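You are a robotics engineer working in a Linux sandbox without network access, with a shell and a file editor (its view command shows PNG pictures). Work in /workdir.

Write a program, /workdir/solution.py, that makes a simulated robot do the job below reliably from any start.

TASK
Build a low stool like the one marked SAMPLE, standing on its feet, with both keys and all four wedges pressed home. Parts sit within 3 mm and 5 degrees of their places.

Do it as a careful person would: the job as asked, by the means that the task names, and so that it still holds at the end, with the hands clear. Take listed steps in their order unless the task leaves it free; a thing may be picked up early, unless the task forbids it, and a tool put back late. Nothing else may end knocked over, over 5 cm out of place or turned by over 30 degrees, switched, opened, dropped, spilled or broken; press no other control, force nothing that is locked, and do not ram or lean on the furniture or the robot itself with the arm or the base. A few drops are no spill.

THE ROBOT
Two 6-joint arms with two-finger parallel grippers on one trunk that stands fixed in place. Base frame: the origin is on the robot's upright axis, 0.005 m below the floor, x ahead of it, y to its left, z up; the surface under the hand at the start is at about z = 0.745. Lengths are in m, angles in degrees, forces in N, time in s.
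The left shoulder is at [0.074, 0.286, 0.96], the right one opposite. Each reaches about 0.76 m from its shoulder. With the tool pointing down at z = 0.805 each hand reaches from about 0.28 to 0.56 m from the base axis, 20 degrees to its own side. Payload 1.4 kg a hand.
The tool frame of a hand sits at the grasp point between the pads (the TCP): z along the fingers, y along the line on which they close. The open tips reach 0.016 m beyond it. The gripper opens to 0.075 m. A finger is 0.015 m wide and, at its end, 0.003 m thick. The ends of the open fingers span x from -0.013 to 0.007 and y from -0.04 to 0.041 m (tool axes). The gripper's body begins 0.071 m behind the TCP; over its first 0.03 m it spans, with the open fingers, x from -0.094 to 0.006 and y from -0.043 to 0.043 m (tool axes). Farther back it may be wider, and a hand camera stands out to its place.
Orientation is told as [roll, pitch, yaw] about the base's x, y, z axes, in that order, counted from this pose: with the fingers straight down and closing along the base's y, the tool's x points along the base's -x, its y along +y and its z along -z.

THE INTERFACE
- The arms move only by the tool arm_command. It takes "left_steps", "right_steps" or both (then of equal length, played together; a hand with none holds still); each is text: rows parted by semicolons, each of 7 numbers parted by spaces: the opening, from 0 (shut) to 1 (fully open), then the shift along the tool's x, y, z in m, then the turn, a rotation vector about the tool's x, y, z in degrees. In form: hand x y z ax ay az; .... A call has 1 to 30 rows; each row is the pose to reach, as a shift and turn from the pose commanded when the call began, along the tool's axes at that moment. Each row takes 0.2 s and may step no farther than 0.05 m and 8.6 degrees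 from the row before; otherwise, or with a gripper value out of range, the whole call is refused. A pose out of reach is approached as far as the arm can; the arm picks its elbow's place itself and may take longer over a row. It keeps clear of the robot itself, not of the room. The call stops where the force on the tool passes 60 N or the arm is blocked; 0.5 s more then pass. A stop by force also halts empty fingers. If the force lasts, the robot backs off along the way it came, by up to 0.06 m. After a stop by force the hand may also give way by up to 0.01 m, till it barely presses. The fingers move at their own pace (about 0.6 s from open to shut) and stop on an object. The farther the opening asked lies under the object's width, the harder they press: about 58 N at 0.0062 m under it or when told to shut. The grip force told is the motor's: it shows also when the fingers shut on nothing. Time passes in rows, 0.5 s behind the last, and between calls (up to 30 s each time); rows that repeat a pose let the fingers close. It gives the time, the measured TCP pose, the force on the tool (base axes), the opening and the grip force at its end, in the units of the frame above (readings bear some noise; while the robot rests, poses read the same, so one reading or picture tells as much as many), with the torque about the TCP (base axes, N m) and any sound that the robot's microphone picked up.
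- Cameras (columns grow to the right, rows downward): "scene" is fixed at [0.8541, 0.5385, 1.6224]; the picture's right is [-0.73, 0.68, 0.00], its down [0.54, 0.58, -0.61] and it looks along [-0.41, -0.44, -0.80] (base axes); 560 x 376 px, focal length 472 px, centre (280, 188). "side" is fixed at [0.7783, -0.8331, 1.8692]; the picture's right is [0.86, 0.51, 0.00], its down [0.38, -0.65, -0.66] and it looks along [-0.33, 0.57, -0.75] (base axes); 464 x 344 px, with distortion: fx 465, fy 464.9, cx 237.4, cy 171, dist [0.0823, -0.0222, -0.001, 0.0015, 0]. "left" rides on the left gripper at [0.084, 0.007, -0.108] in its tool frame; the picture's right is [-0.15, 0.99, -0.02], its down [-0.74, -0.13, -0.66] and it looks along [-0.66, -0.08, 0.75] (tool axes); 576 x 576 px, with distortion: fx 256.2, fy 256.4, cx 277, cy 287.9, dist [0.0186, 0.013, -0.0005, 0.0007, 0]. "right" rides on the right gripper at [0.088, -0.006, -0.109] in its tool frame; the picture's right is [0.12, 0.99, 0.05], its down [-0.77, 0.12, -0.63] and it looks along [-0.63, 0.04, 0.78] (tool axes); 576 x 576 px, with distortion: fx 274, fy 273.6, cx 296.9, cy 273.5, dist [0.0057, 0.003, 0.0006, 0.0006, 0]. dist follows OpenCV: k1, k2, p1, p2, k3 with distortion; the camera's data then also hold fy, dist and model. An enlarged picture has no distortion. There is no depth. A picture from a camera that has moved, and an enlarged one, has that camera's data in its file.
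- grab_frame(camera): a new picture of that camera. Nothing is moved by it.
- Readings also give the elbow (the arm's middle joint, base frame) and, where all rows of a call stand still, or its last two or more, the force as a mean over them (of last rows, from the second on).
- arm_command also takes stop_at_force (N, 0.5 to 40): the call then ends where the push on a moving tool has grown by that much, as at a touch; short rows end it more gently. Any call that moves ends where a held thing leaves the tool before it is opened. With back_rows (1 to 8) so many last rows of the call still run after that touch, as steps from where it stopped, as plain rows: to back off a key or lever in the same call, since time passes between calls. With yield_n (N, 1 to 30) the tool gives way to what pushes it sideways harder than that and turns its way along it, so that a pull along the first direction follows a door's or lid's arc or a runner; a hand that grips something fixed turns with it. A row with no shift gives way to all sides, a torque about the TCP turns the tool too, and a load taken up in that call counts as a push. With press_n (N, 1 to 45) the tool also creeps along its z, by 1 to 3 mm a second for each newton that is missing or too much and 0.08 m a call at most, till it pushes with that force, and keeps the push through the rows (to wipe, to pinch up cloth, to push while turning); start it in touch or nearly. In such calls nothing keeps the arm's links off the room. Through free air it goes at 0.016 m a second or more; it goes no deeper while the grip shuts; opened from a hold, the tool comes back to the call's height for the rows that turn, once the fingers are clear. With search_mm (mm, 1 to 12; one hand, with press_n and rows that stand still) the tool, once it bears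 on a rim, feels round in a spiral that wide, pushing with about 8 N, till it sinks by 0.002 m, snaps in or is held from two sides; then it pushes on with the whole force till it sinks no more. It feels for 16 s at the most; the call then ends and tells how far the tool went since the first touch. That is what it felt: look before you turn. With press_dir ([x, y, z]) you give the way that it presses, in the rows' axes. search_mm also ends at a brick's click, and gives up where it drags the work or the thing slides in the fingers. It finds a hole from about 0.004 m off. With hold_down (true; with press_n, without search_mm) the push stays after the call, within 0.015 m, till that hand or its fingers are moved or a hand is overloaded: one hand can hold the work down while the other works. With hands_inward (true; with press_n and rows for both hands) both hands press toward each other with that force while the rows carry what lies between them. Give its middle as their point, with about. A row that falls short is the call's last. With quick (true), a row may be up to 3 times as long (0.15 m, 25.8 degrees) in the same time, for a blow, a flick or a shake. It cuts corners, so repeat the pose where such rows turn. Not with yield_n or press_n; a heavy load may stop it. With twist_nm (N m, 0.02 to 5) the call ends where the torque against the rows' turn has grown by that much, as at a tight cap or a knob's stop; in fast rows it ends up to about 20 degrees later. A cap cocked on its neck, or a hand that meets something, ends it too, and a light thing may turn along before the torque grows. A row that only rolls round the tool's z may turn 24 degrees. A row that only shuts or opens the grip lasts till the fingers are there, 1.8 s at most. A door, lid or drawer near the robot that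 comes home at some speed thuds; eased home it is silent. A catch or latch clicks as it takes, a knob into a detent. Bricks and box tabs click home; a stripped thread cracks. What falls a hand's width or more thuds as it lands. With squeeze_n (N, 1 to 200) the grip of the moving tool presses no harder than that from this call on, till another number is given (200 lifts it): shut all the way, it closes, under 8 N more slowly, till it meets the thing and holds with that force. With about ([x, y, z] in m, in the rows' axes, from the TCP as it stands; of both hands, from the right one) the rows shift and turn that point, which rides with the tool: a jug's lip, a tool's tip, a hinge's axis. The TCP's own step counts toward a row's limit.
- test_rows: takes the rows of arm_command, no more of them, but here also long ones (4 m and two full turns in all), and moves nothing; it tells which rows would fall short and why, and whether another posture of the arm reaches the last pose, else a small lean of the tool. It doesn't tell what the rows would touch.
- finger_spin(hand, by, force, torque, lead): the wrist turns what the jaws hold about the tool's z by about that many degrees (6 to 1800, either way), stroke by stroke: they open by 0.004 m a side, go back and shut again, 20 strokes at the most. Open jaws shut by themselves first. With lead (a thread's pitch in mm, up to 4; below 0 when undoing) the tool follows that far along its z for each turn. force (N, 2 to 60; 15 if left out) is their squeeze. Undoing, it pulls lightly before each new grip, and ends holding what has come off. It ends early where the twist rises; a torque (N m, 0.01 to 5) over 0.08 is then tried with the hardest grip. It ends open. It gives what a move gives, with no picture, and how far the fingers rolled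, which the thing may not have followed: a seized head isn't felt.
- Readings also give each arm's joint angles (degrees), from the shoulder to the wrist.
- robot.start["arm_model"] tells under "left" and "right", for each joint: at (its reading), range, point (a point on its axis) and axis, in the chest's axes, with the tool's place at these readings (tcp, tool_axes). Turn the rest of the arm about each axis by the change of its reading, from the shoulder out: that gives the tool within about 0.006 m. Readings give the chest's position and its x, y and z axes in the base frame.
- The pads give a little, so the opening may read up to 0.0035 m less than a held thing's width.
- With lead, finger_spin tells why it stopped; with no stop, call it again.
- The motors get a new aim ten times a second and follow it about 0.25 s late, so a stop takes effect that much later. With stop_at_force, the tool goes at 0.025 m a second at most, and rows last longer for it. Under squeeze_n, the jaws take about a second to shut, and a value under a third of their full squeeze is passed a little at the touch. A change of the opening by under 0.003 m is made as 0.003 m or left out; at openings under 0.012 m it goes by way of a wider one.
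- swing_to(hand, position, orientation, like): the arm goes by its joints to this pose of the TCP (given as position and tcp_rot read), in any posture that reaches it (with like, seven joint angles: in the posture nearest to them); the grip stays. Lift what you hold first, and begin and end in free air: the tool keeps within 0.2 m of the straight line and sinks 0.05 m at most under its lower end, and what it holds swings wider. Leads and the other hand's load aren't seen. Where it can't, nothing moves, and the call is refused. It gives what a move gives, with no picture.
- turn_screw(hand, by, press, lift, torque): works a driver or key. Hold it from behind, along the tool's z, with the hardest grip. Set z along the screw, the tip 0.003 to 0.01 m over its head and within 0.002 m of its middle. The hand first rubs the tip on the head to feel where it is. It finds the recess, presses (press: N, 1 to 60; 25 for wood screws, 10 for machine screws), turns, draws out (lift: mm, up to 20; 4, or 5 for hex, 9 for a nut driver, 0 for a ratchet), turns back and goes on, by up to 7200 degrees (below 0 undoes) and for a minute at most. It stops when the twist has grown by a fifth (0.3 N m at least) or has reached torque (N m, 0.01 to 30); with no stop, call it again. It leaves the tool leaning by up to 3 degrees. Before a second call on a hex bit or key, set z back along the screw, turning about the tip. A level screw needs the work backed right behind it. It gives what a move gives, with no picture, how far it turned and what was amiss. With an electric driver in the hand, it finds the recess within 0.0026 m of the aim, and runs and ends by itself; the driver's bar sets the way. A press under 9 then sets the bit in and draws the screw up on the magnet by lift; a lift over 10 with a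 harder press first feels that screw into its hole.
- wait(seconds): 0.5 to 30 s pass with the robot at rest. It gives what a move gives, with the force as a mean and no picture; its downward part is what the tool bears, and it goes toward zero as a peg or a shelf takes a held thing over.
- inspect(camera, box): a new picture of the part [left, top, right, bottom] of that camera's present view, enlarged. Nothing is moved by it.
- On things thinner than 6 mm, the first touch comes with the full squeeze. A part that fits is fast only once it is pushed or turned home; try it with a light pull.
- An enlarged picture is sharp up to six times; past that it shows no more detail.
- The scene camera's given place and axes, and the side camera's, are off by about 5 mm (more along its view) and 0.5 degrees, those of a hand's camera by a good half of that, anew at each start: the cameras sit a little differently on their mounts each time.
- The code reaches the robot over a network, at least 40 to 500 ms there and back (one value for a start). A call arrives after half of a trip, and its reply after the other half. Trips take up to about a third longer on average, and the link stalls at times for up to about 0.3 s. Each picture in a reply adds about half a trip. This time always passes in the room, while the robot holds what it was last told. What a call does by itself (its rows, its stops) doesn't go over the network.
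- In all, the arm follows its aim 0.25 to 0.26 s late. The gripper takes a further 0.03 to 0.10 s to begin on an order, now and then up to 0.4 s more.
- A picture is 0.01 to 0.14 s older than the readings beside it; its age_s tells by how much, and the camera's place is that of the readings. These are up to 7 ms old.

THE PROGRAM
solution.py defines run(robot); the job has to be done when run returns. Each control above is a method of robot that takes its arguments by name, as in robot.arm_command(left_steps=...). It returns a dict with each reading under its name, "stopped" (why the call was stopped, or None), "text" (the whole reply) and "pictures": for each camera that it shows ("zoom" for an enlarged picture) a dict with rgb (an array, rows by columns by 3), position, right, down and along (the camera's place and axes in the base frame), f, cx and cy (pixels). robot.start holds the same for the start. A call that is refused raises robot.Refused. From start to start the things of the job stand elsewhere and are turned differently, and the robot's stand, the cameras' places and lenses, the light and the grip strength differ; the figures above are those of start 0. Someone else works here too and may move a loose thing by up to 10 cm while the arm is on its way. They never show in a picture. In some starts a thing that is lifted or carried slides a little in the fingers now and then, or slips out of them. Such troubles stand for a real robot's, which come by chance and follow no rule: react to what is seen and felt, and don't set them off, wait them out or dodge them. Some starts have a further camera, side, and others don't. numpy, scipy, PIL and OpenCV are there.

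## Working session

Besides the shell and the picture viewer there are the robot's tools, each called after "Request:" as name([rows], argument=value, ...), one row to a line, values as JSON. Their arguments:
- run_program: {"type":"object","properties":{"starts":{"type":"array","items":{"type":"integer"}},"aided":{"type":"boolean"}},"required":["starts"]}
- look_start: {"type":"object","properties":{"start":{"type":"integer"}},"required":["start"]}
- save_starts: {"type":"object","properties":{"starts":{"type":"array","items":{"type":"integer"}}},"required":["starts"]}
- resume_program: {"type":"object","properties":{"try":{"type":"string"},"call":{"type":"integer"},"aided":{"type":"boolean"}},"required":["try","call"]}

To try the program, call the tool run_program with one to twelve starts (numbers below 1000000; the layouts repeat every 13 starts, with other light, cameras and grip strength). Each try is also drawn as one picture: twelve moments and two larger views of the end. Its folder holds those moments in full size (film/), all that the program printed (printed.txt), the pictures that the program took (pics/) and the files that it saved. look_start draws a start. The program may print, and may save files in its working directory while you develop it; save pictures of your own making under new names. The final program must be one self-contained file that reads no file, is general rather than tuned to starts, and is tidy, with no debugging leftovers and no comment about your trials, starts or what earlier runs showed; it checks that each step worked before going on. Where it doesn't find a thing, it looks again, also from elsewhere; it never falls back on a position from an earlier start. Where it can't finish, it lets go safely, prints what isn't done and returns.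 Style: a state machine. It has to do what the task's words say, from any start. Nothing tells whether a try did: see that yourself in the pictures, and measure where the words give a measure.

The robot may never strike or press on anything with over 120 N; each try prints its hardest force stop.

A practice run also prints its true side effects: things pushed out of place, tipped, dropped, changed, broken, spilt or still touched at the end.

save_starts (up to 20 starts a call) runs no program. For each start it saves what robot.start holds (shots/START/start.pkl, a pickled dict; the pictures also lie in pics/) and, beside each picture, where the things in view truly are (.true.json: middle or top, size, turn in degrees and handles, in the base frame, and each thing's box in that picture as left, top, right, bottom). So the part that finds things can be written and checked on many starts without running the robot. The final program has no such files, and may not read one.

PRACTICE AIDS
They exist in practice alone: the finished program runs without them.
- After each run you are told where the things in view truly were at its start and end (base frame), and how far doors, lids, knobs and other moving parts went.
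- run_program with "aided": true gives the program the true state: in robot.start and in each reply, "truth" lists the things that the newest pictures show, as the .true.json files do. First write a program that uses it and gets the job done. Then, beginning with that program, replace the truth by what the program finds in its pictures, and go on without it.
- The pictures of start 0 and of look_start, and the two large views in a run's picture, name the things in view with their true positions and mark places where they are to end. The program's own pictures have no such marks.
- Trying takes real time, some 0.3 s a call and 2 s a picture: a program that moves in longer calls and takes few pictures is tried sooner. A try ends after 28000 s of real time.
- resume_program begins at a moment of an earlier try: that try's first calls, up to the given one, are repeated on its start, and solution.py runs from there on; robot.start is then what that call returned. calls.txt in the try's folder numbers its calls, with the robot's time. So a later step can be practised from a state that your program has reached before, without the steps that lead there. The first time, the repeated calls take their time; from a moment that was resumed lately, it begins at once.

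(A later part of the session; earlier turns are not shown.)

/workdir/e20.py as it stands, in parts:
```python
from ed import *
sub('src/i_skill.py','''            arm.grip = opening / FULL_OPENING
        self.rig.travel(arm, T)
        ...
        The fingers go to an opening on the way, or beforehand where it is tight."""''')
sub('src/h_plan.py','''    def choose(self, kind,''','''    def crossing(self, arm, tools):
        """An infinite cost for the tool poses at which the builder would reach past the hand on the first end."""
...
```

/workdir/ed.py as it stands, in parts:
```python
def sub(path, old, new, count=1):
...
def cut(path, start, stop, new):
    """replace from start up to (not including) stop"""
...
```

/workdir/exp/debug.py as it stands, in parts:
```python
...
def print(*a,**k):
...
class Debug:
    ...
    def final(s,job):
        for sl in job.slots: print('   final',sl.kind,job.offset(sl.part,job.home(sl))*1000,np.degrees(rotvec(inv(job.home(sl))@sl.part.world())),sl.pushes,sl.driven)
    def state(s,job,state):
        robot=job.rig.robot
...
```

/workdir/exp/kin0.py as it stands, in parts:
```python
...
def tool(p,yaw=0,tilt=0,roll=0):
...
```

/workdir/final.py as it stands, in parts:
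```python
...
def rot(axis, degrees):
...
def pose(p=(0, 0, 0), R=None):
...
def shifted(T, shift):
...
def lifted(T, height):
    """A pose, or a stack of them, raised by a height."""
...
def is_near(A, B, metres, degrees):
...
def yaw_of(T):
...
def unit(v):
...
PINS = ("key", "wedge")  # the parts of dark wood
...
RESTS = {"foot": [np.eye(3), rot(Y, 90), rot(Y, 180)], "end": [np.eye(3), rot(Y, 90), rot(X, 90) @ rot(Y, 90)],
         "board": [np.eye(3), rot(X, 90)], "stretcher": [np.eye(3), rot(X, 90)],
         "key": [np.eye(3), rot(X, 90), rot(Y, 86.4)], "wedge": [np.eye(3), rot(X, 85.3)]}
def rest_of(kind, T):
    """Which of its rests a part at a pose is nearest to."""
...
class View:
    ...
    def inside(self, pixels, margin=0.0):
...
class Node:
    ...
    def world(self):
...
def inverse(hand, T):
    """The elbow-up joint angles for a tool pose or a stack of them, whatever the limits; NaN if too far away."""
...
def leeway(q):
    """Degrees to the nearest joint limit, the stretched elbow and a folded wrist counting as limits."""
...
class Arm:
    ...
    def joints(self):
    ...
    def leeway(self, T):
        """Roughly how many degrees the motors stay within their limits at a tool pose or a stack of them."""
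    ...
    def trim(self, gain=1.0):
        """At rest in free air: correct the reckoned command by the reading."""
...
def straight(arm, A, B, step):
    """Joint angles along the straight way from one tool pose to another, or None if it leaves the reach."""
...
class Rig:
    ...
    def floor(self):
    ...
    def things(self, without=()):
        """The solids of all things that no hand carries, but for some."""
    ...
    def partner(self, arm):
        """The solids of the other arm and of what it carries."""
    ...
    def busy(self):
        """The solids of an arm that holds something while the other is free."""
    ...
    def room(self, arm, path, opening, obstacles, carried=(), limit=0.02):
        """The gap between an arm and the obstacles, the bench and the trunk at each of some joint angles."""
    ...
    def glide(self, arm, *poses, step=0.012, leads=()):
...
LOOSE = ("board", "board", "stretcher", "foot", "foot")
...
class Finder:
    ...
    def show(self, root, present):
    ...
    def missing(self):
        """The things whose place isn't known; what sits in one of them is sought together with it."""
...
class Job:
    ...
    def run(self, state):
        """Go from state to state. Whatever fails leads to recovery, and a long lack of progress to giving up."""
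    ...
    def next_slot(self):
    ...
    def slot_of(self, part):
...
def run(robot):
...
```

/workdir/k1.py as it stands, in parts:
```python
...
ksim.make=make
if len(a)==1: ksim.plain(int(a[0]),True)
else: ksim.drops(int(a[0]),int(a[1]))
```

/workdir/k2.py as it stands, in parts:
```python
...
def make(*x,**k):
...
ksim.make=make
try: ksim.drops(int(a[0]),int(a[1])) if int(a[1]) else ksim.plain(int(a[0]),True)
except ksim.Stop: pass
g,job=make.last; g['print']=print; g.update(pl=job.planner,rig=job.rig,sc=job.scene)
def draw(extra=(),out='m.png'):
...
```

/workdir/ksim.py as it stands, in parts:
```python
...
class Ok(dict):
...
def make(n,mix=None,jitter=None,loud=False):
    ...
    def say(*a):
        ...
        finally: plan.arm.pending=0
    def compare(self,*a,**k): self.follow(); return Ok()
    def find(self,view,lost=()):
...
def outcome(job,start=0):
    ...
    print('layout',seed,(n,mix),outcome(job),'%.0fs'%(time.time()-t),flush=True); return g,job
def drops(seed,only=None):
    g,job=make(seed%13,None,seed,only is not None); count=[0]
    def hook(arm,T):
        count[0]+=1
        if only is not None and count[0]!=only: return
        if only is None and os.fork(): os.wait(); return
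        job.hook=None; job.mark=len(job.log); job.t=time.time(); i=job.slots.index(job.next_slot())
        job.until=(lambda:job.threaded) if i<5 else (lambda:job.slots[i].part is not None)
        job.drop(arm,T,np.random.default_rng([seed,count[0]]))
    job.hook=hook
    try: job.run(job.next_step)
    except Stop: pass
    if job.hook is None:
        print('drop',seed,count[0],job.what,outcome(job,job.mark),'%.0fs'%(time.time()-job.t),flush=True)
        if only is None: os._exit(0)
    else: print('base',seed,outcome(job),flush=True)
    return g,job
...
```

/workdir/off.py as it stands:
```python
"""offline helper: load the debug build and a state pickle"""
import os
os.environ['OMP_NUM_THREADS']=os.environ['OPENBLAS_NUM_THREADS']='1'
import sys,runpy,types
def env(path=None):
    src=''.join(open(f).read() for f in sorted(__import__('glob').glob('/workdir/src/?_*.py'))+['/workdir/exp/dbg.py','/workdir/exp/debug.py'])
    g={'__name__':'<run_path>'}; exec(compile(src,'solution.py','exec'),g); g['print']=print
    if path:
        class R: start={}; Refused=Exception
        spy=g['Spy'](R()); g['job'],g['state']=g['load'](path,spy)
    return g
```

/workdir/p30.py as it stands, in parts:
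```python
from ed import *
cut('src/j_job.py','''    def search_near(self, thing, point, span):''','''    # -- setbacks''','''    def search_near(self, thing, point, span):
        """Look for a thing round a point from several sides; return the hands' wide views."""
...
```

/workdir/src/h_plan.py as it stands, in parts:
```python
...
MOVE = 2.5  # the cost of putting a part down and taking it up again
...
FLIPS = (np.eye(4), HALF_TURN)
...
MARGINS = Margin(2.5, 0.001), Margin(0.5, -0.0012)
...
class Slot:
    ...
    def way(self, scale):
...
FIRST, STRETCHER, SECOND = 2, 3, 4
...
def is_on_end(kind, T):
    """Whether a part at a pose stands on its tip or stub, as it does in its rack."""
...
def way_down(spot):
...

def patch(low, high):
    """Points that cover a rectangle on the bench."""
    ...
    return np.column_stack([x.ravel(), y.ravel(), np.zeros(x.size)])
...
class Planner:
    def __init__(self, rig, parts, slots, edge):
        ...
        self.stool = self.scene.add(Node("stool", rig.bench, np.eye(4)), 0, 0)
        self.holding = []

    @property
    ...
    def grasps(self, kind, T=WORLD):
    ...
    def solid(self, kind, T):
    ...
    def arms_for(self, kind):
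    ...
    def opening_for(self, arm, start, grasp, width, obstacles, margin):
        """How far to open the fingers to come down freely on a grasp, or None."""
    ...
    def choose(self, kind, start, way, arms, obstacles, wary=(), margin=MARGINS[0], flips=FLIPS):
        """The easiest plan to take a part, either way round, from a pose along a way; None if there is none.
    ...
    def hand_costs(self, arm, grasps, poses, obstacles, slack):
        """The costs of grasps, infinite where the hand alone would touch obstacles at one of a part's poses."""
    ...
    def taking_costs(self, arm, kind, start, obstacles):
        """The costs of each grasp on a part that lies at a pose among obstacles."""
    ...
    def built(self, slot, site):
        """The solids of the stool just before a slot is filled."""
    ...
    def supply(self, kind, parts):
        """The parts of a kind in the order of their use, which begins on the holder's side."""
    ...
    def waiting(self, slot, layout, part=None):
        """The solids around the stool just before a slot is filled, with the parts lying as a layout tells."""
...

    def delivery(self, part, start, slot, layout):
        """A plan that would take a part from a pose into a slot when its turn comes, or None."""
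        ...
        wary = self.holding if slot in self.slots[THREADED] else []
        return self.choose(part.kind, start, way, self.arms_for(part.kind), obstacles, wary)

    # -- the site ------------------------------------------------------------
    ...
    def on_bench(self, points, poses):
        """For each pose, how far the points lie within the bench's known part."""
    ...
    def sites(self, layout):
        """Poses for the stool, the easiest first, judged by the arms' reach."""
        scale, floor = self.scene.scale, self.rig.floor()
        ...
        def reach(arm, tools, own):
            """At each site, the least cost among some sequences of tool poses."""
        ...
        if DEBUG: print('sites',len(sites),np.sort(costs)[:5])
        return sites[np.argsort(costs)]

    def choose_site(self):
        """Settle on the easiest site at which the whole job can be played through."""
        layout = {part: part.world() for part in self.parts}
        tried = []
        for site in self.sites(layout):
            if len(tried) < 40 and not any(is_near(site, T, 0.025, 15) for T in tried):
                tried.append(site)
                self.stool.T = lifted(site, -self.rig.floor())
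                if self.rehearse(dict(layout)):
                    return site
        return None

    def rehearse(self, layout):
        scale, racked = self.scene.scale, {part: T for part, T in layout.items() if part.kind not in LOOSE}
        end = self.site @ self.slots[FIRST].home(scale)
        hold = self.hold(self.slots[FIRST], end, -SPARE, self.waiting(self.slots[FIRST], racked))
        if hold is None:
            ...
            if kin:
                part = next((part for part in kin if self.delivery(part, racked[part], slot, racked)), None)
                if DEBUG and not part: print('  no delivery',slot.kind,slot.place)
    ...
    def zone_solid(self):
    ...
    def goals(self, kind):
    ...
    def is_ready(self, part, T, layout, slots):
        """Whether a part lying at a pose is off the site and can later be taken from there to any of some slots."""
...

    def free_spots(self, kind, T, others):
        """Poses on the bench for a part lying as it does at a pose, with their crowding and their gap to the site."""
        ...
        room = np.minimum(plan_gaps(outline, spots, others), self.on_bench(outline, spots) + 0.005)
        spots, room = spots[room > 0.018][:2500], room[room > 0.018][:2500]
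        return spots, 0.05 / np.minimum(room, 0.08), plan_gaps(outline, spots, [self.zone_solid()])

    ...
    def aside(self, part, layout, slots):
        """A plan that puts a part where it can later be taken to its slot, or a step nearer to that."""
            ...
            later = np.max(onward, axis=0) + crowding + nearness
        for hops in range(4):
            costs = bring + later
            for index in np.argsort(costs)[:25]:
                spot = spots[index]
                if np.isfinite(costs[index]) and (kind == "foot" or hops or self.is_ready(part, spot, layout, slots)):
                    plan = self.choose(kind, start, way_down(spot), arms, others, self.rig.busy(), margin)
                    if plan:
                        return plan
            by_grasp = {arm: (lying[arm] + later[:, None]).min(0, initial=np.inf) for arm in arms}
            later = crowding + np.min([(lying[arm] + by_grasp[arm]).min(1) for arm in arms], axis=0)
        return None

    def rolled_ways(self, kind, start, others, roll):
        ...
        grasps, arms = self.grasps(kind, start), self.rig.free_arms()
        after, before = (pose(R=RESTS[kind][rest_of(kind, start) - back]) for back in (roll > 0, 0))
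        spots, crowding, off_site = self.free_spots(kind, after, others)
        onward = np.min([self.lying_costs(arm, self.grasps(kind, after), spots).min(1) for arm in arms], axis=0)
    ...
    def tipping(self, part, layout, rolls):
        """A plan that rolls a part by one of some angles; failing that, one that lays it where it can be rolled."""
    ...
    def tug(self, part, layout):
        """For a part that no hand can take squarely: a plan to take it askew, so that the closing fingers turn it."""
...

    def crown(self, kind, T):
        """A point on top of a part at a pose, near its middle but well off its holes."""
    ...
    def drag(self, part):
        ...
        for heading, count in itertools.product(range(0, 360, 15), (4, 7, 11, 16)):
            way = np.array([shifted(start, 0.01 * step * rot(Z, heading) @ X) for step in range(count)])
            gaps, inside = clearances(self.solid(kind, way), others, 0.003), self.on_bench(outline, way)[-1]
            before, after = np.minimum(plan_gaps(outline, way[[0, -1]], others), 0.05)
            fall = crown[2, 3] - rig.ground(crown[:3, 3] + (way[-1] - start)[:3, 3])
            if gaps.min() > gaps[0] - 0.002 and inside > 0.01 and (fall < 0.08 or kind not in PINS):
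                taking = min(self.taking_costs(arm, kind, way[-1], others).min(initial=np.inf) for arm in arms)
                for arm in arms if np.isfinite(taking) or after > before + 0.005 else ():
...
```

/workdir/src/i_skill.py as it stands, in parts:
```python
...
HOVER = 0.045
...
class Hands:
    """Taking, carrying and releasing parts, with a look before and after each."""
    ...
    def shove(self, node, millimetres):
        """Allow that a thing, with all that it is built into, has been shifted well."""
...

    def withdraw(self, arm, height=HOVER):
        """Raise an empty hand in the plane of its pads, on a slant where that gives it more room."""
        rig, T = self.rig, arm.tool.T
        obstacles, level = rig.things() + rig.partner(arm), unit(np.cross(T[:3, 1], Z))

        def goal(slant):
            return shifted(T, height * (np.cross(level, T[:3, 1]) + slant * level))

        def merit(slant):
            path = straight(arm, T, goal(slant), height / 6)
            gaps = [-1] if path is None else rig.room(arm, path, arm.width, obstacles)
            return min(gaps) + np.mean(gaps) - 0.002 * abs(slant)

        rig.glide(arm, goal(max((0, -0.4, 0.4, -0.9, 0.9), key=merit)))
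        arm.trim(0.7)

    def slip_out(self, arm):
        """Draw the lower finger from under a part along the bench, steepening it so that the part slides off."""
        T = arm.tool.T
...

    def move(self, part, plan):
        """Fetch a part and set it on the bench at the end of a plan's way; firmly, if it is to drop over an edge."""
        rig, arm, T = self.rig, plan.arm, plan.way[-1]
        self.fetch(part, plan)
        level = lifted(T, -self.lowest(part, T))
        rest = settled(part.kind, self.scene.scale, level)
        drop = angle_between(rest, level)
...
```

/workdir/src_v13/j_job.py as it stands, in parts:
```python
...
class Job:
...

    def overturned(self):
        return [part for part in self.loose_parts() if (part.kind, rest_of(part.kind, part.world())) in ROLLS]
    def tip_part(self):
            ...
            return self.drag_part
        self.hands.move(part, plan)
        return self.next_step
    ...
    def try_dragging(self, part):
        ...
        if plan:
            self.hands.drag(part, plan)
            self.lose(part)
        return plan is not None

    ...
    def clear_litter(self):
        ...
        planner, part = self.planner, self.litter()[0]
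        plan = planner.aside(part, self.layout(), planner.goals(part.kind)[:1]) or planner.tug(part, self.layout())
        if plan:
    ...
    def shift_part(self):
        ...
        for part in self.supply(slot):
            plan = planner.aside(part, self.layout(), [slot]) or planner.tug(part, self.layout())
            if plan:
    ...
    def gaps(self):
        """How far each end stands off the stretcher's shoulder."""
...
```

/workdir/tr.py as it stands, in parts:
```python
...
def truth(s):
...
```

View /workdir/m.png

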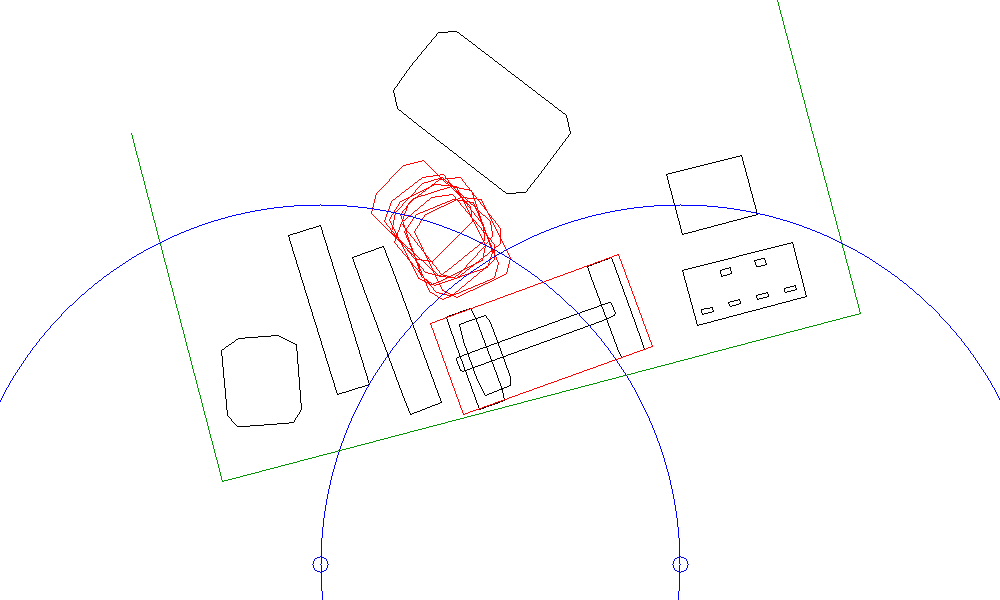

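```bash
cd /workdir && cat > e21.py <<'EOF'
from ed import *
sub('h_plan.py','''def patch(low, high):''','''def cheapest(poses, costs, count):
    """Yield the cheapest of some poses with a finite cost, leaving out those close to one that came before."""
    tried = []
    for T in poses[np.argsort(costs)[:np.isfinite(costs).sum()]]:
        if len(tried) < count and not any(is_near(T, other, 0.025, 15) for other in tried):
            tried.append(T)
            yield T


def patch(low, high):''')
sub('h_plan.py','''            for index in np.argsort(costs)[:25]:
                spot = spots[index]
                if np.isfinite(costs[index]) and (kind == "foot" or hops or self.is_ready(part, spot, layout, slots)):
                    plan = self.choose(kind, start, way_down(spot), arms, others, self.rig.busy(), margin)
                    if plan:
                        return plan
''','''            for spot in cheapest(spots, costs, 30):
                if kind == "foot" or hops or self.is_ready(part, spot, layout, slots):
                    plan = self.choose(kind, start, way_down(spot), arms, others, self.rig.busy(), margin)
                    if plan:
                        return plan
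            later = np.where(np.isfinite(costs), np.inf, later)
''')
sub('h_plan.py','''        """Poses for the stool, the easiest first, judged by the arms' reach."""''','''        """The easiest poses for the stool, judged by the arms' reach."""''')
sub('h_plan.py','''        return sites[np.argsort(costs)]
''','''        return cheapest(sites, costs, 40)
''')
sub('h_plan.py','''        tried = []
        for site in self.sites(layout):
            if len(tried) < 40 and not any(is_near(site, T, 0.025, 15) for T in tried):
                tried.append(site)
                self.stool.T = lifted(site, -self.rig.floor())
                if self.rehearse(dict(layout)):
                    return site
''','''        for site in self.sites(layout):
            self.stool.T = lifted(site, -self.rig.floor())
            if self.rehearse(dict(layout)):
                return site
''')
sub('/workdir/ksim.py','''    def compare(self''','''    drag0=G.Hands.drag
    def drag(self,part,plan):
        say('  take-drag',part.kind,plan.arm.hand,(part.world()[:2,3]*1000).round(),'->',(plan.way[-1][:2,3]*1000).round()); drag0(self,part,plan)
    g['Hands'].drag=drag
    def compare(self''')
EOF
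PYTHONPATH=. python3 e21.py; (timeout 100 python3 k1.py 7 4 2>&1| sed -n '/DROP/,$p' | tail -22; timeout 40 python3 k1.py 7 8 2>&1| sed -n '/DROP/,$p' | head -20) > a.txt & python3 k2.py 275 0 1 <<'EOF' | tail -40
class D:
    def __gt__(s,o): return True
DEBUG=D(); pl.choose_site(); draw([pl.zone_solid()])
EOF
wait; cat a.txt
```

```text
> measure_bench
  take-drag foot left [588. 686.] -> [438. 686.]
    wedge [-95. -34. 138.] 4649
    wedge [-95.  34. 138.] 4564
    wedge [ 95. -34. 138.] 3487
    wedge [ 95.  34. 138.] 3040
    board [  0. -34. 134.] 3036
    board [  0.  34. 134.] 2995
    key [-109.8    0.    59.6] 1304
    key [109.8   0.   59.6] 108
    stretcher [ 0.  0. 56.] 101
    end [-95.   0.  24.] 37
    end [95.  0. 24.] 37
    foot [-95.   0.   0.] 37
    foot [95.  0.  0.] 37
sites 37 [30.9 30.9 31.  31.  31.3]
  no delivery key [-109.8    0.    59.6]
  no delivery key [-109.8    0.    59.6]
  no delivery key [-109.8    0.    59.6]
  no delivery key [-109.8    0.    59.6]
  no delivery key [-109.8    0.    59.6]
  no delivery key [-109.8    0.    59.6]
  no delivery key [-109.8    0.    59.6]
  no delivery key [-109.8    0.    59.6]
  take end left [616. -34.] 147 rest 1 -> [616. -34.] 147
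> clear_litter
  take end left [616. -34.] 147 rest 1 -> [616. -34.] 147
> clear_litter
  take end left [616. -34.] 147 rest 1 -> [616. -34.] 147
> clear_litter
  take end left [616. -34.] 147 rest 1 -> [616. -34.] 147
> clear_litter
  take end left [616. -34.] 147 rest 1 -> [616. -34.] 147
> clear_litter
  take end left [616. -34.] 147 rest 1 -> [616. -34.] 147
> clear_litter
  take end left [616. -34.] 147 rest 1 -> [616. -34.] 147
> clear_litter
  take end left [616. -34.] 147 rest 1 -> [616. -34.] 147
> clear_litter
  take end left [616. -34.] 147 rest 1 -> [616. -34.] 147
> clear_litter
  take end left [616. -34.] 147 rest 1 -> [616. -34.] 147
> clear_litter
Not done; not built in: end, key, key, board, board, wedge, wedge, wedge, wedge; not in its place: foot, end, stretcher.
drop 7 4 end rest 1 at [603. -87.] yaw -31 FAIL takes 73  69s
DROP key rest 2 at [ 509. -300.] yaw 28
Setback in start_pin: dropped
> search
> fetch_part
  take-drag key right [ 481. -315.] -> [ 524. -273.]
> search
> fetch_part
  take-drag key right [ 524. -273.] -> [ 550. -258.]
> search
> fetch_part
  take-drag key right [ 550. -258.] -> [ 578. -250.]
> search
> fetch_part
  take-drag key right [ 578. -250.] -> [ 550. -258.]
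> search
> fetch_part
  take-drag key right [ 550. -258.] -> [ 578. -250.]
> search
> fetch_part
```

View /workdir/m.png

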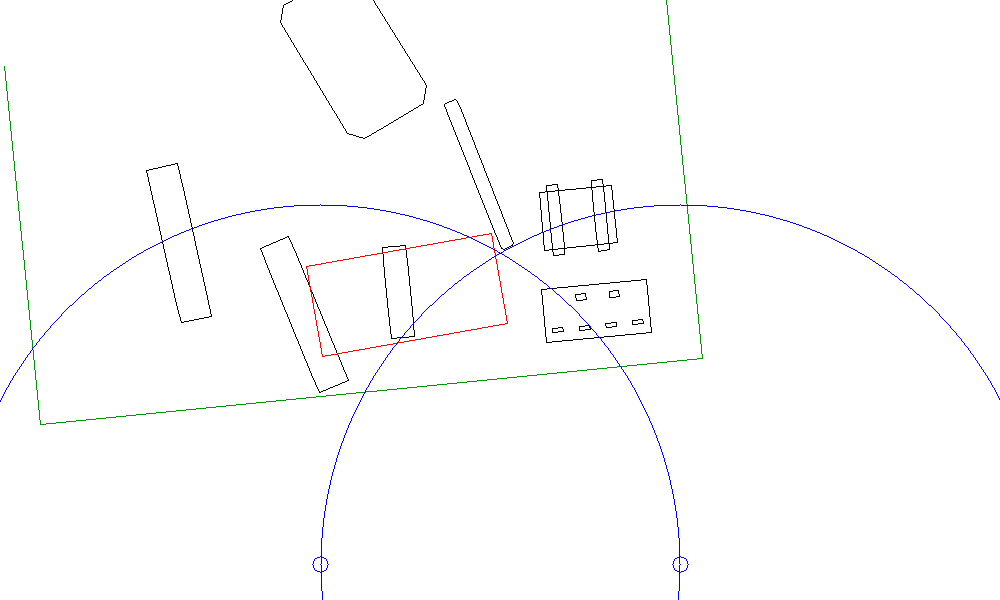

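```bash
cd /workdir && mkdir -p frozen && cat > bg.sh <<'EOF'
#!/bin/bash
# bg.sh name args...: run the harness on a frozen copy of src
cd /workdir; n=$1; shift; rm -rf frozen/$n; cp -r src frozen/$n
SRC=/workdir/frozen/$n nohup python3 -W ignore ksim.py "$@" > frozen/$n.txt 2>&1 &
EOF
chmod +x bg.sh && sed -i "s#glob('/workdir/src/?_\*.py')#glob(os.environ.get('SRC','/workdir/src')+'/?_*.py')#" off.py && grep -n SRC off.py | cut -c1-200 && ./bg.sh p1 plain 171 900 5
python3 k2.py 275 0 1 <<'EOF' | tail -40
for p in job.finder.missing(): job.finder.show(p,True)
layout=job.layout(); slot=job.slots[5]; racked={p:T for p,T in layout.items() if p.kind not in LOOSE}
for site in list(pl.sites(layout))[:3]:
    pl.stool.T=lifted(site,-rig.floor()); print('site',site[:2,3]*1000,yaw_of(site))
    for part in pl.supply('key',racked):
        start=racked[part]; obstacles=pl.waiting(slot,racked,part)+pl.built(slot,pl.site); way=pl.site@slot.way(sc.scale); G=pl.grasps('key')
        for arm,flip in itertools.product(rig.arms.values(),FLIPS):
            tools=np.array([start,lifted(start,0.045),*way@flip])[:,None]@G.T; lw=arm.leeway(tools)
            for i in np.flatnonzero(lw.min(0)>0.5):
                g=flip@G.T[i]; path=inverse(arm.hand,way@g)
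                print(arm.hand,lw[:,i],'w',G.width[i]*1000,'room',rig.room(arm,path,G.width[i]+0.008,obstacles)*1000,pl.opening_for(arm,start@flip,g,G.width[i],obstacles+[pl.solid('key',start)],MARGINS[0]))
EOF
```

```text
6:    src=''.join(open(f).read() for f in sorted(__import__('glob').glob(os.environ.get('SRC','/workdir/src')+'/?_*.py'))+['/workdir/exp/dbg.py','/workdir/exp/debug.py'])
> measure_bench
  take-drag foot left [588. 686.] -> [438. 686.]
site [455.  75.] -90.00000000000001
left [10.2  7.7 16.9 16.9] w 9.3 room [6.8 3.3] None
left [15.8 14.3 10.9 10.9] w 9.3 room [6.8 3.1] None
left [ 6.4  3.5 41.  39.1] w 15.345 room [11.5 -2.6] 0.035345
right [14.  14.   9.7 11.8] w 9.3 room [6.1 0.6] 0.0293
right [14.6 14.6  9.7 11.8] w 9.3 room [6.1 0.6] 0.0293
site [455. 105.] -80.00000000000003
left [10.2  7.7 17.5 17.5] w 9.3 room [6.8 3.3] None
left [15.8 14.3 11.3 11.3] w 9.3 room [6.8 3.1] None
left [ 6.4  3.5 37.  35. ] w 15.345 room [11.5 -2.6] 0.035345
site [455. 135.] -80.00000000000003
left [10.2  7.7 17.1 17.1] w 9.3 room [6.8 3.3] None
left [15.8 14.3 11.  11. ] w 9.3 room [6.8 3.1] None
left [ 6.4  3.5 34.7 32.6] w 15.345 room [11.5 -2.6] 0.035345
```

```bash
cd /workdir && python3 k2.py 7 8 1 <<'EOF' | tail -20
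slot=job.next_slot(); part=job.supply(slot)[0]; layout=job.layout(); print([(p.world()[:2,3]*1000,rest_of('key',p.world())) for p in job.supply(slot)], job.slots.index(slot))
G=pl.grasps('key',layout[part])
for arm,flip in itertools.product(rig.arms.values(),FLIPS):
    way=pl.site@slot.way(sc.scale)@flip
    print(arm.hand,'hand',pl.hand_costs(arm,G,way,pl.built(slot,pl.site),0.008)); print('   lee',arm.leeway(way[:,None]@G.T).min(0))
EOF
cat frozen/p1.txt
```

```text
> fetch_part
  take key right [ 547. -377.] -75 rest 0 -> [417.  -1.] -70
> start_pin
> drive_key
> fetch_part
  take key right [ 562. -434.] -75 rest 0 -> [ 493. -209.] -70
> start_pin
DROP key rest 2 at [ 509. -300.] yaw 28
Setback in start_pin: dropped
> search
drop 7 8 key rest 2 at [ 509. -300.] yaw 28 ok takes 0  0s
[(array([ 481.1, -315.4]), 2)] 6
left hand [inf inf inf inf inf inf inf inf inf inf inf inf inf inf inf inf inf inf inf inf]
   lee [  5.   21.2  28.1  29.6  17.5   5.7  -3.7 -10.2 -12.7 -99.  -47.4 -54.1 -62.  -57.8 -53.8 -50.3 -47.3 -45.  -43.7 -99. ]
left hand [0.9 0.2 0.  0.1 inf inf inf inf inf 1.4 inf inf 0.  0.1 0.2 0.6 1.  1.6 2.1 inf]
   lee [-99. -99. -99. -99. -99. -99. -99. -99. -99. -99. -99. -99. -99. -99. -99. -99. -99. -99. -99. -99.]
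right hand [inf inf inf inf inf inf inf inf inf inf inf inf inf inf inf inf inf inf inf inf]
   lee [  15.2   -0.3  -34.8  -60.6  -76.   -86.8  -93.9  -98.9 -102.    18.   -99.3  -99.   -24.6   -5.7    5.8   12.9   17.4   20.2   21.5 -105. ]
right hand [0.9 0.2 0.  0.1 inf inf inf inf inf 1.4 inf inf 0.  0.1 0.2 0.6 1.  1.6 2.1 inf]
   lee [-99.  -99.  -99.  -99.  -99.  -99.  -99.  -99.  -99.  -16.1 -99.  -99.  -99.  -99.  -99.  -99.  -99.  -99.   -9.9 -99. ]
layout 171 (2, 2) ok takes 16  23s
layout 176 (7, 7) ok takes 16  18s
```

```bash
cd /workdir && cat > e22.py <<'EOF'
from ed import *
sub('h_plan.py','''    def delivery(self, part, start, slot, layout):''','''    def delivery(self, part, start, slot, layout, margin=MARGINS[0]):''')
sub('h_plan.py','''self.arms_for(part.kind), obstacles, wary)
''','''self.arms_for(part.kind), obstacles, wary, margin)
''')
sub('h_plan.py','''        for site in self.sites(layout):
            self.stool.T = lifted(site, -self.rig.floor())
            if self.rehearse(dict(layout)):
''','''        for margin, site in itertools.product(MARGINS, self.sites(layout)):
            self.stool.T = lifted(site, -self.rig.floor())
            if self.rehearse(dict(layout), margin):
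''')
sub('h_plan.py','''    def rehearse(self, layout):''','''    def rehearse(self, layout, margin):''')
sub('h_plan.py','''self.waiting(self.slots[FIRST], racked))''','''self.waiting(self.slots[FIRST], racked), margin)''')
sub('h_plan.py','''self.delivery(part, racked[part], slot, racked))''','''self.delivery(part, racked[part], slot, racked, margin))''')
sub('h_plan.py','''        self.holding = []
''','''        self.holding, self.visited = [], []
''')
sub('h_plan.py','''    def free_spots(self''','''    def is_fresh(self, kind, poses):
        """For each pose, whether no part of a kind has been put about there before."""
        fresh = np.ones(len(poses), bool)
        for T in (T for other, T in self.visited if other == kind):
            fresh &= np.abs((poses - T) * (1, 1, 1, 10)).max((1, 2)) > 0.3
        return fresh

    def free_spots(self''')
sub('h_plan.py','''        spots, room = spots[room > 0.018][:2500], room[room > 0.018][:2500]
''','''        free = np.flatnonzero(room > 0.018)[:2500]
        spots, room = (values[free[self.is_fresh(kind, spots[free])]] for values in (spots, room))
''')
sub('h_plan.py','''        after, before = (pose(R=RESTS[kind][rest_of(kind, start) - back]) for back in (roll > 0, 0))
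''','''        rest = rest_of(kind, start)
        before, after = (pose(R=RESTS[kind][rest - back]) for back in (0, (roll > 0) * (rest if kind in PINS else 1)))
''')
sub('h_plan.py','''    def crown(self''','''    def shift(self, part, layout, slots):
        """A plan that brings a part a step nearer to some slots; for a lying key that may mean standing it up."""
        plan = self.aside(part, layout, slots) or self.tug(part, layout)
        if plan is None and part.kind == "key" and not is_on_end("key", layout[part]):
            return self.tipping(part, layout, (90,))
        return plan

    def crown(self''')
sub('h_plan.py','''            if gaps.min() > gaps[0] - 0.002 and inside > 0.01 and (fall < 0.08 or kind not in PINS):
''','''            safe = gaps.min() > gaps[0] - 0.002 and inside > 0.01 and (fall < 0.08 or kind not in PINS)
            if safe and self.is_fresh(kind, way)[-1]:
''')
sub('j_job.py','''planner.aside(part, self.layout(), planner.goals(part.kind)[:1]) or planner.tug(part, self.layout())''','''planner.shift(part, self.layout(), planner.goals(part.kind)[:1])''')
sub('j_job.py','''planner.aside(part, self.layout(), [slot]) or planner.tug(part, self.layout())''','''planner.shift(part, self.layout(), [slot])''')
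sub('j_job.py','''self.hands.move(part, plan)''','''self.move(part, plan)''',10)
sub('j_job.py','''    def overturned(self):''','''    def move(self, part, plan):
        """Move a part on the bench, noting where to, so that no later plan goes round in a circle."""
        self.hands.move(part, plan)
        self.planner.visited.append((part.kind, plan.way[-1]))

    def overturned(self):''')
sub('j_job.py','''            self.hands.drag(part, plan)
''','''            self.hands.drag(part, plan)
            self.planner.visited.append((part.kind, plan.way[-1]))
''')
sub('/workdir/exp/debug.py','''    for sl in job.slots:
        sl.__dict__''','''    if job.planner: job.planner.__dict__.setdefault('visited',[])
    for sl in job.slots:
        sl.__dict__''')
EOF
PYTHONPATH=. python3 e22.py; timeout 100 python3 k1.py 7 4 2>&1| sed -n '/DROP/,$p' | grep -v '^>' | tail -32; timeout 40 python3 k1.py 7 8 2>&1| sed -n '/DROP/,$p' | head -20; python3 ksim.py plain 275 276; cat frozen/p1.txt
```

```text
DROP end rest 1 at [603. -87.] yaw -31
Setback in set_end: dropped
  take end right [556. -58.] -31 rest 1 -> [525.  60.] 30
  take end left [525.  60.] 30 rest 1 -> [352. 446.] -84
  take end right [ 685. -392.] 105 rest 0 -> [423. -16.] -70
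  take end left [423. -16.] -70 rest 0 -> [400.  45.] -70
  take stretcher right [ 588. -241.] 20 rest 0 -> [433. -43.] -70
  take end left [352. 446.] -84 rest 1 -> [616. -34.] 147
  take end left [616. -34.] 147 rest 1 -> [662. 128.] -154
  take end left [662. 128.] -154 rest 1 -> [655. 482.] -164
  take end left [655. 482.] -164 rest 1 -> [640.  87.] -154
  take end right [640.  87.] -154 rest 1 -> [594.  21.] -117
  take end right [594.  21.] -117 rest 1 -> [651. 136.] -126
  take end left [403.  37.] -70 rest 0 -> [400.  45.] -70
  take end right [651. 136.] -126 rest 1 -> [ 487. -194.] -70
  take end right [ 487. -194.] -70 rest 0 -> [ 479. -171.] -70
drop 7 4 end rest 1 at [603. -87.] yaw -31 ok takes 14  17s
DROP key rest 2 at [ 509. -300.] yaw 28
Setback in start_pin: dropped
> search
> fetch_part
  take key right [ 481. -315.] 28 rest 2 -> [451.  63.] 164
> clear_litter
  take key left [451.  63.] 164 rest 2 -> [310. 372.] -68
> fetch_part
  take key left [310. 372.] -68 rest 0 -> [320. 197.] 55
> fetch_part
  take key right [320. 197.] 55 rest 0 -> [ 493. -209.] -70
> start_pin
drop 7 8 key rest 2 at [ 509. -300.] yaw 28 ok takes 4  5s
layout 275 (2, 10) ok takes 16  30s
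layout 171 (2, 2) ok takes 16  23s
layout 176 (7, 7) ok takes 16  18s
layout 181 (12, 12) ok takes 15  15s
layout 186 (4, 5) ok takes 15  16s
layout 191 (9, 10) ok takes 15  16s
layout 196 (1, 3) ok takes 15  19s
```

```bash
cd /workdir && cat > e23.py <<'EOF'
from ed import *
sub('h_plan.py','''        for hops in range(4):
            costs = bring + later
            for spot in cheapest(spots, costs, 30):
                if kind == "foot" or hops or self.is_ready(part, spot, layout, slots):
                    plan = self.choose(kind, start, way_down(spot), arms, others, self.rig.busy(), margin)
                    if plan:
                        return plan
''','''        by_grasp = {}

        def leads_on(spot):
            if not by_grasp:
                return kind == "foot" or self.is_ready(part, spot, layout, slots)
            return any(np.isfinite(self.taking_costs(arm, kind, spot, others) + by_grasp[arm]).any() for arm in arms)

        for _ in range(4):
            costs = bring + later
            for spot in filter(leads_on, cheapest(spots, costs, 30)):
                plan = self.choose(kind, start, way_down(spot), arms, others, self.rig.busy(), margin)
                if plan:
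                    return plan
''')
sub('h_plan.py','''            later = crowding + np.min([(lying[arm] + by_grasp[arm]).min(1) for arm in arms], axis=0)
''','''            later = np.min([(lying[arm] + by_grasp[arm]).min(1) for arm in arms], axis=0)
            later += crowding + MOVE * (off_site < 0.022)
''')
EOF
PYTHONPATH=. python3 e23.py; timeout 100 python3 k1.py 7 4 2>&1| sed -n '/DROP/,$p' | grep -v '^>' | tail -32; ./bg.sh d1 drops 8 60; sleep 500; cat frozen/p1.txt | grep -v "ok takes 1[4-7]  " ; wc -l frozen/*.txt; grep "FAIL\|{" frozen/d1.txt
```

```text
DROP end rest 1 at [603. -87.] yaw -31
Setback in set_end: dropped
  take end right [556. -58.] -31 rest 1 -> [536.  60.] 26
  take end right [ 685. -392.] 105 rest 0 -> [423. -16.] -70
  take end left [423. -16.] -70 rest 0 -> [400.  45.] -70
  take stretcher right [ 588. -241.] 20 rest 0 -> [433. -43.] -70
  take end left [536.  60.] 26 rest 1 -> [421. 401.] -175
  take end left [421. 401.] -175 rest 1 -> [638. 101.] -158
  take end left [638. 101.] -158 rest 1 -> [655. 482.] -164
  take end left [655. 482.] -164 rest 1 -> [670. 144.] -141
  take end left [403.  37.] -70 rest 0 -> [400.  45.] -70
  take-drag end left [670. 144.] -> [713. 186.]
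  take end left [713. 186.] -141 rest 1 -> [447. 422.] -152
  take end left [447. 422.] -152 rest 1 -> [594.  21.] -117
  take-drag end left [594.  21.] -> [610.  79.]
  take-drag end left [610.  79.] -> [652. 122.]
  take end left [403.  37.] -70 rest 0 -> [400.  45.] -70
  take end right [652. 122.] -117 rest 1 -> [ 487. -194.] -70
  take end right [ 487. -194.] -70 rest 0 -> [ 479. -171.] -70
drop 7 4 end rest 1 at [603. -87.] yaw -31 ok takes 17  30s
  91 frozen/d1.txt
  27 frozen/p1.txt
 118 total
drop 8 6 end rest 1 at [ 643. -472.] yaw -91 FAIL takes 7 {'drag_part: no end can be brought to its place': 8} 19s
drop 12 7 key rest 1 at [ 525. -283.] yaw -8 ok takes 2 {"recover: a pose is beyond the right arm's reach": 1} 1s
drop 13 7 key rest 2 at [433. -85.] yaw -151 ok takes 2 {'clear_litter: no free way for the left arm': 1} 3s
```

```bash
cd /workdir && sleep 570; cat frozen/p1.txt | grep -v "ok takes 1[4-7]  " ; wc -l frozen/*.txt; grep "FAIL\|{\|takes [0-9][0-9].*s$" frozen/d1.txt
```

```text
  192 frozen/d1.txt
   51 frozen/p1.txt
  243 total
drop 8 6 end rest 1 at [ 643. -472.] yaw -91 FAIL takes 7 {'drag_part: no end can be brought to its place': 8} 19s
drop 12 7 key rest 1 at [ 525. -283.] yaw -8 ok takes 2 {"recover: a pose is beyond the right arm's reach": 1} 1s
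drop 13 7 key rest 2 at [433. -85.] yaw -151 ok takes 2 {'clear_litter: no free way for the left arm': 1} 3s
drop 14 8 key rest 2 at [ 457. -119.] yaw -60 ok takes 2 {'clear_litter: no free way for the right arm': 1} 1s
drop 16 2 foot rest 2 at [618. 503.] yaw -135 ok takes 10  14s
drop 17 7 end rest 1 at [811. -97.] yaw 140 FAIL takes 7 {'drag_part: no end can be brought to its place': 8} 38s
drop 19 6 end rest 1 at [ 497. -307.] yaw 43 ok takes 3 {"recover: a pose is beyond the right arm's reach": 1} 3s
drop 20 7 end rest 1 at [ 827. -330.] yaw -114 FAIL takes 0 {'drag_part: no end can be brought to its place': 1, "recover: a pose is beyond the left arm's reach": 20, "letting go: a pose is beyond the left arm's reach": 1} 4s
```

```bash
cd /workdir && sleep 570; cat frozen/p1.txt | grep -v "ok takes 1[4-7]  " ; wc -l frozen/*.txt; grep "FAIL\|{\|takes [0-9][0-9].*s$" frozen/d1.txt
```

```text
  246 frozen/d1.txt
   77 frozen/p1.txt
  323 total
drop 8 6 end rest 1 at [ 643. -472.] yaw -91 FAIL takes 7 {'drag_part: no end can be brought to its place': 8} 19s
drop 12 7 key rest 1 at [ 525. -283.] yaw -8 ok takes 2 {"recover: a pose is beyond the right arm's reach": 1} 1s
drop 13 7 key rest 2 at [433. -85.] yaw -151 ok takes 2 {'clear_litter: no free way for the left arm': 1} 3s
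drop 14 8 key rest 2 at [ 457. -119.] yaw -60 ok takes 2 {'clear_litter: no free way for the right arm': 1} 1s
drop 16 2 foot rest 2 at [618. 503.] yaw -135 ok takes 10  14s
drop 17 7 end rest 1 at [811. -97.] yaw 140 FAIL takes 7 {'drag_part: no end can be brought to its place': 8} 38s
drop 19 6 end rest 1 at [ 497. -307.] yaw 43 ok takes 3 {"recover: a pose is beyond the right arm's reach": 1} 3s
drop 20 7 end rest 1 at [ 827. -330.] yaw -114 FAIL takes 0 {'drag_part: no end can be brought to its place': 1, "recover: a pose is beyond the left arm's reach": 20, "letting go: a pose is beyond the left arm's reach": 1} 4s
drop 23 8 key rest 2 at [ 379. -167.] yaw 51 FAIL takes 0 {'drag_part: no key can be brought to its place': 13} 53s
```

```bash
cd /workdir && pkill -f "ksim.py plain"; timeout 100 python3 k1.py 20 7 2>&1| sed -n '/DROP/,$p' | head -12;  python3 k2.py 20 7 2 <<'EOF' | tail -3
for a in rig.arms.values(): print(a.hand,a.tool.T[:3,3],a.joints(),a.leeway(a.tool.T))
EOF
python3 k2.py 23 8 1 <<'EOF' | tail -3
draw()
EOF
python3 k2.py 8 6 1 <<'EOF' | tail -3
draw(out='m2.png')
cv2.imwrite('m.png',np.vstack([cv2.imread('m.png')[100:500],cv2.imread('m2.png')[100:500]]))
EOF
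timeout 100 python3 k1.py 8 6 2>&1| sed -n '/DROP/,$p' | grep -v '^>' | head -22
```

```text
DROP end rest 1 at [ 827. -330.] yaw -114
Setback in set_end: dropped
> search
> level_stretcher
> fetch_part
Setback in drag_part: no end can be brought to its place
Setback in recover: a pose is beyond the left arm's reach
Setback in recover: a pose is beyond the left arm's reach
Setback in recover: a pose is beyond the left arm's reach
Setback in recover: a pose is beyond the left arm's reach
Setback in recover: a pose is beyond the left arm's reach
Setback in recover: a pose is beyond the left arm's reach
drop 20 7 end rest 1 at [ 827. -330.] yaw -114 ok takes 0  0s
left [0.4 0.1 0.9] [ 30.4  28.8  91.9  47.4 101.   49.6] 32.05290247655497
right [ 0.3 -0.3  1. ] [-10.  -10.1 103.5  77.8  77.8 -54. ] 13.079424450942781
Setback in start_pin: dropped
> search
drop 23 8 key rest 2 at [ 379. -167.] yaw 51 ok takes 0  0s
Setback in set_end: dropped
> search
drop 8 6 end rest 1 at [ 643. -472.] yaw -91 ok takes 0  1s
DROP end rest 1 at [ 643. -472.] yaw -91
Setback in set_end: dropped
Setback in drag_part: no end can be brought to its place
  take end left [425.  83.] -90 rest 0 -> [425.  91.] -90
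Setback in drag_part: no end can be brought to its place
  take end left [425.  83.] -90 rest 0 -> [425.  91.] -90
Setback in drag_part: no end can be brought to its place
  take end left [425.  83.] -90 rest 0 -> [425.  91.] -90
Setback in drag_part: no end can be brought to its place
  take end left [425.  83.] -90 rest 0 -> [425.  91.] -90
Setback in drag_part: no end can be brought to its place
  take end left [425.  83.] -90 rest 0 -> [425.  91.] -90
Setback in drag_part: no end can be brought to its place
  take end left [425.  83.] -90 rest 0 -> [425.  91.] -90
Setback in drag_part: no end can be brought to its place
  take end left [425.  83.] -90 rest 0 -> [425.  91.] -90
Setback in drag_part: no end can be brought to its place
Not done; not built in: end, key, key, board, board, wedge, wedge, wedge, wedge; not in its place: foot, end, stretcher.
drop 8 6 end rest 1 at [ 643. -472.] yaw -91 FAIL takes 7 {'drag_part: no end can be brought to its place': 8} 14s
```

View /workdir/m.png

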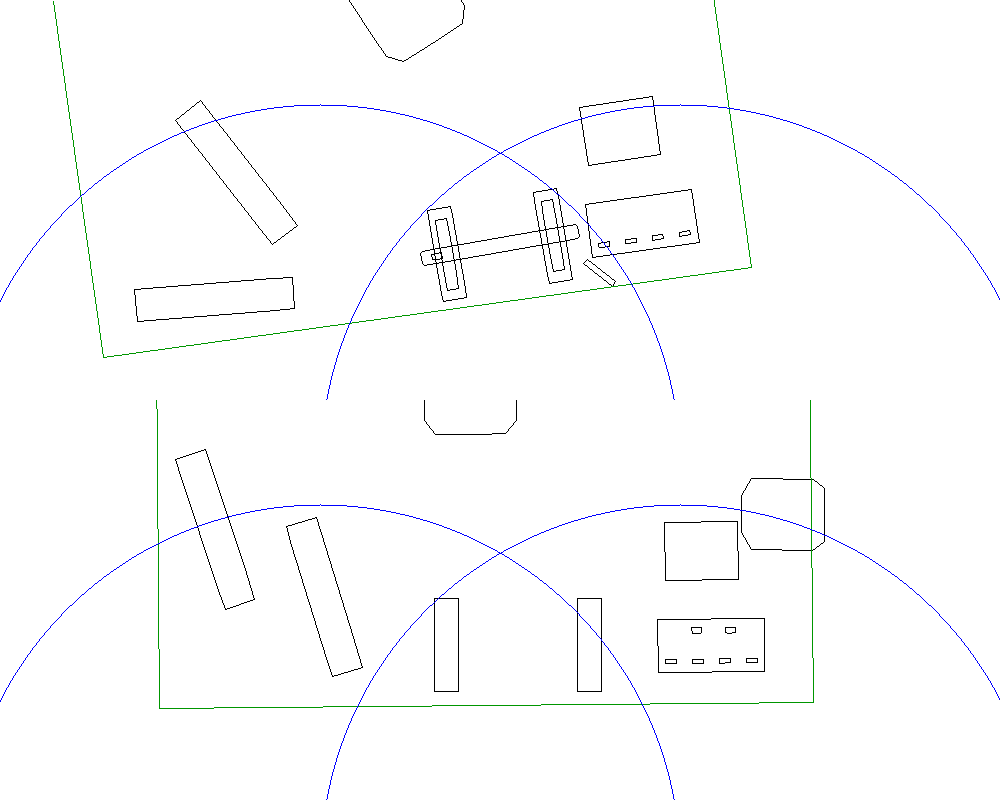

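```bash
cd /workdir && cat > e24.py <<'EOF'
from ed import *
cut('i_skill.py','''    def withdraw(self''','''    def slip_out(''','''    def withdraw(self, arm, height=HOVER):
        """Raise an empty hand in the plane of its pads, on a slant where that gives it more room, within its reach."""
        rig, T = self.rig, arm.tool.T
        obstacles, level = rig.things() + rig.partner(arm), unit(np.cross(T[:3, 1], Z))
        for rise in height * np.array([1, 0.6, 0.3]):
            options = []
            for slant in (0, -0.4, 0.4, -0.9, 0.9):
                goal = shifted(T, rise * (np.cross(level, T[:3, 1]) + slant * level))
                path = straight(arm, T, goal, rise / 6)
                if path is not None:
                    gaps = rig.room(arm, path, arm.width, obstacles)
                    options.append((gaps.min() + gaps.mean() - 0.002 * abs(slant), goal))
            if options:
                rig.glide(arm, max(options, key=lambda option: option[0])[1])
                break
        arm.trim(0.7)

''')
sub('h_plan.py','''others, 0.003), self.on_bench(outline, way)[-1]
''','''others, 0.003), self.on_bench(outline, way)
''')
sub('h_plan.py','''            safe = gaps.min() > gaps[0] - 0.002 and inside > 0.01 and (fall < 0.08 or kind not in PINS)
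            if safe and self.is_fresh(kind, way)[-1]:
''','''            free = gaps.min() > gaps[0] - 0.002 and inside[-1] > min(inside[0], 0.01)
            if free and (fall < 0.08 or kind not in PINS) and self.is_fresh(kind, way)[-1]:
''')
sub('h_plan.py','''rot(Z, heading) @ X) for step''','''rot(Z, heading) @ self.edge[:3, 0]) for step''')
sub('h_plan.py','''min(inside[0], 0.01)''','''min(inside[0] - 0.001, 0.01)''')
sub('/workdir/ksim.py','''def drops(seed''','''def shove(seed,loud=False):
    g,job=make(seed%13,(seed//13+seed)%13,seed,loud); t=time.time(); r=np.random.default_rng(seed); H=g['Hands']; take0=H.take; rig=job.rig; sc=job.scene; when=[r.choice([0,0,1,2,4,8])]
    def take(self,p,plan):
        when[0]-=1
        if when[0]<0 and p.kind in g['LOOSE'] and not job.slot_of(p):
            when[0]=999
            for _ in range(200):
                T=g['shifted'](p.T@g['pose'](R=g['rot'](g['Z'],r.uniform(-30,30))),r.uniform(0.04,0.1)*g['rot'](g['Z'],r.uniform(0,360))@g['X']); W=rig.bench.T@T
                if g['clearances'](sc.solid(p,W[None]),rig.things([p]),0.05)[0]>0.008 and job.planner.on_bench(p.shape.corners*sc.scale,W[None])[0]>0: break
            job.truth[p]=T; job.what='%s %s -> %s'%(p.kind,(p.T[:2,3]*1000).round(),(T[:2,3]*1000).round()); job.say('DROP',job.what); raise g['Setback']('dropped',p)
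        take0(self,p,plan)
    H.take=take; job.what=''; job.until=lambda:job.slots[8].part
    try: job.run(job.next_step)
    except Stop: pass
    print('shove',seed,job.what,outcome(job),'%.0fs'%(time.time()-t),flush=True); return g,job
def drops(seed''')
sub('/workdir/k1.py','''if len(a)==1''','''if a[0]=='s': ksim.shove(int(a[1]),True)
elif len(a)==1''')
sub('/workdir/k2.py','''try: ksim.drops''','''try: ksim.shove(int(a[1]),True) if a[0]=='s' else ksim.drops''')
EOF
PYTHONPATH=. python3 e24.py; for c in "20 7" "23 8" "8 6"; do timeout 150 python3 k1.py $c 2>&1| sed -n '/DROP/,$p' | grep -v '^>' | tail -8; done;  ./bg.sh s1 shove 1000 2000 3;  grep "FAIL\|{\|takes [0-9][0-9].*s$" frozen/d1.txt | tail -n +10
```

```text
  take end left [418.  82.] -70 rest 0 -> [415.  90.] -70
Setback in drag_part: no end can be brought to its place
  take end left [418.  82.] -70 rest 0 -> [415.  90.] -70
Setback in drag_part: no end can be brought to its place
  take end left [418.  82.] -70 rest 0 -> [415.  90.] -70
Setback in drag_part: no end can be brought to its place
Not done; not built in: end, key, key, board, board, wedge, wedge, wedge, wedge; not in its place: foot, end, stretcher.
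drop 20 7 end rest 1 at [ 827. -330.] yaw -114 FAIL takes 7 {'drag_part: no end can be brought to its place': 8} 22s
Setback in drag_part: no key can be brought to its place
Setback in drag_part: no key can be brought to its place
Setback in drag_part: no key can be brought to its place
Setback in drag_part: no key can be brought to its place
Setback in drag_part: no key can be brought to its place
Setback in drag_part: no key can be brought to its place
Not done; not built in: key, board, board, wedge, wedge, wedge, wedge.
drop 23 8 key rest 2 at [ 379. -167.] yaw 51 FAIL takes 0 {'drag_part: no key can be brought to its place': 13} 41s
Setback in set_end: dropped
  take-drag end right [ 643. -419.] -> [ 543. -420.]
  take end right [ 543. -420.] -91 rest 1 -> [597. -19.] -132
  take end right [597. -19.] -132 rest 1 -> [699. -90.] -174
  take end left [425.  83.] -90 rest 0 -> [425.  91.] -90
  take end right [699. -90.] -174 rest 1 -> [ 425. -149.] -90
  take end right [ 425. -149.] -90 rest 0 -> [ 425. -127.] -90
drop 8 6 end rest 1 at [ 643. -472.] yaw -91 ok takes 6  4s
```

```bash
cd /workdir && sleep 575; wc -l frozen/*.txt; grep "FAIL\|{\|takes [0-9][0-9].*s$" frozen/d1.txt | tail -n +10; grep "FAIL\|{\|takes 1[6-9]\|takes [2-9][0-9]\|Error" frozen/s1.txt
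```

```text
  246 frozen/d1.txt
   78 frozen/p1.txt
   23 frozen/s1.txt
  347 total
shove 1018  FAIL takes 0 {'choose_site: there is no place to build the stool': 18} 76s
```

```bash
cd /workdir && sleep 575; wc -l frozen/*.txt; grep "FAIL\|{\|takes [0-9][0-9].*s$" frozen/d1.txt | tail -n +10; grep "FAIL\|{\|takes 1[6-9]\|takes [2-9][0-9]\|Error" frozen/s1.txt
```

```text
  246 frozen/d1.txt
   78 frozen/p1.txt
   40 frozen/s1.txt
  364 total
shove 1018  FAIL takes 0 {'choose_site: there is no place to build the stool': 18} 76s
```

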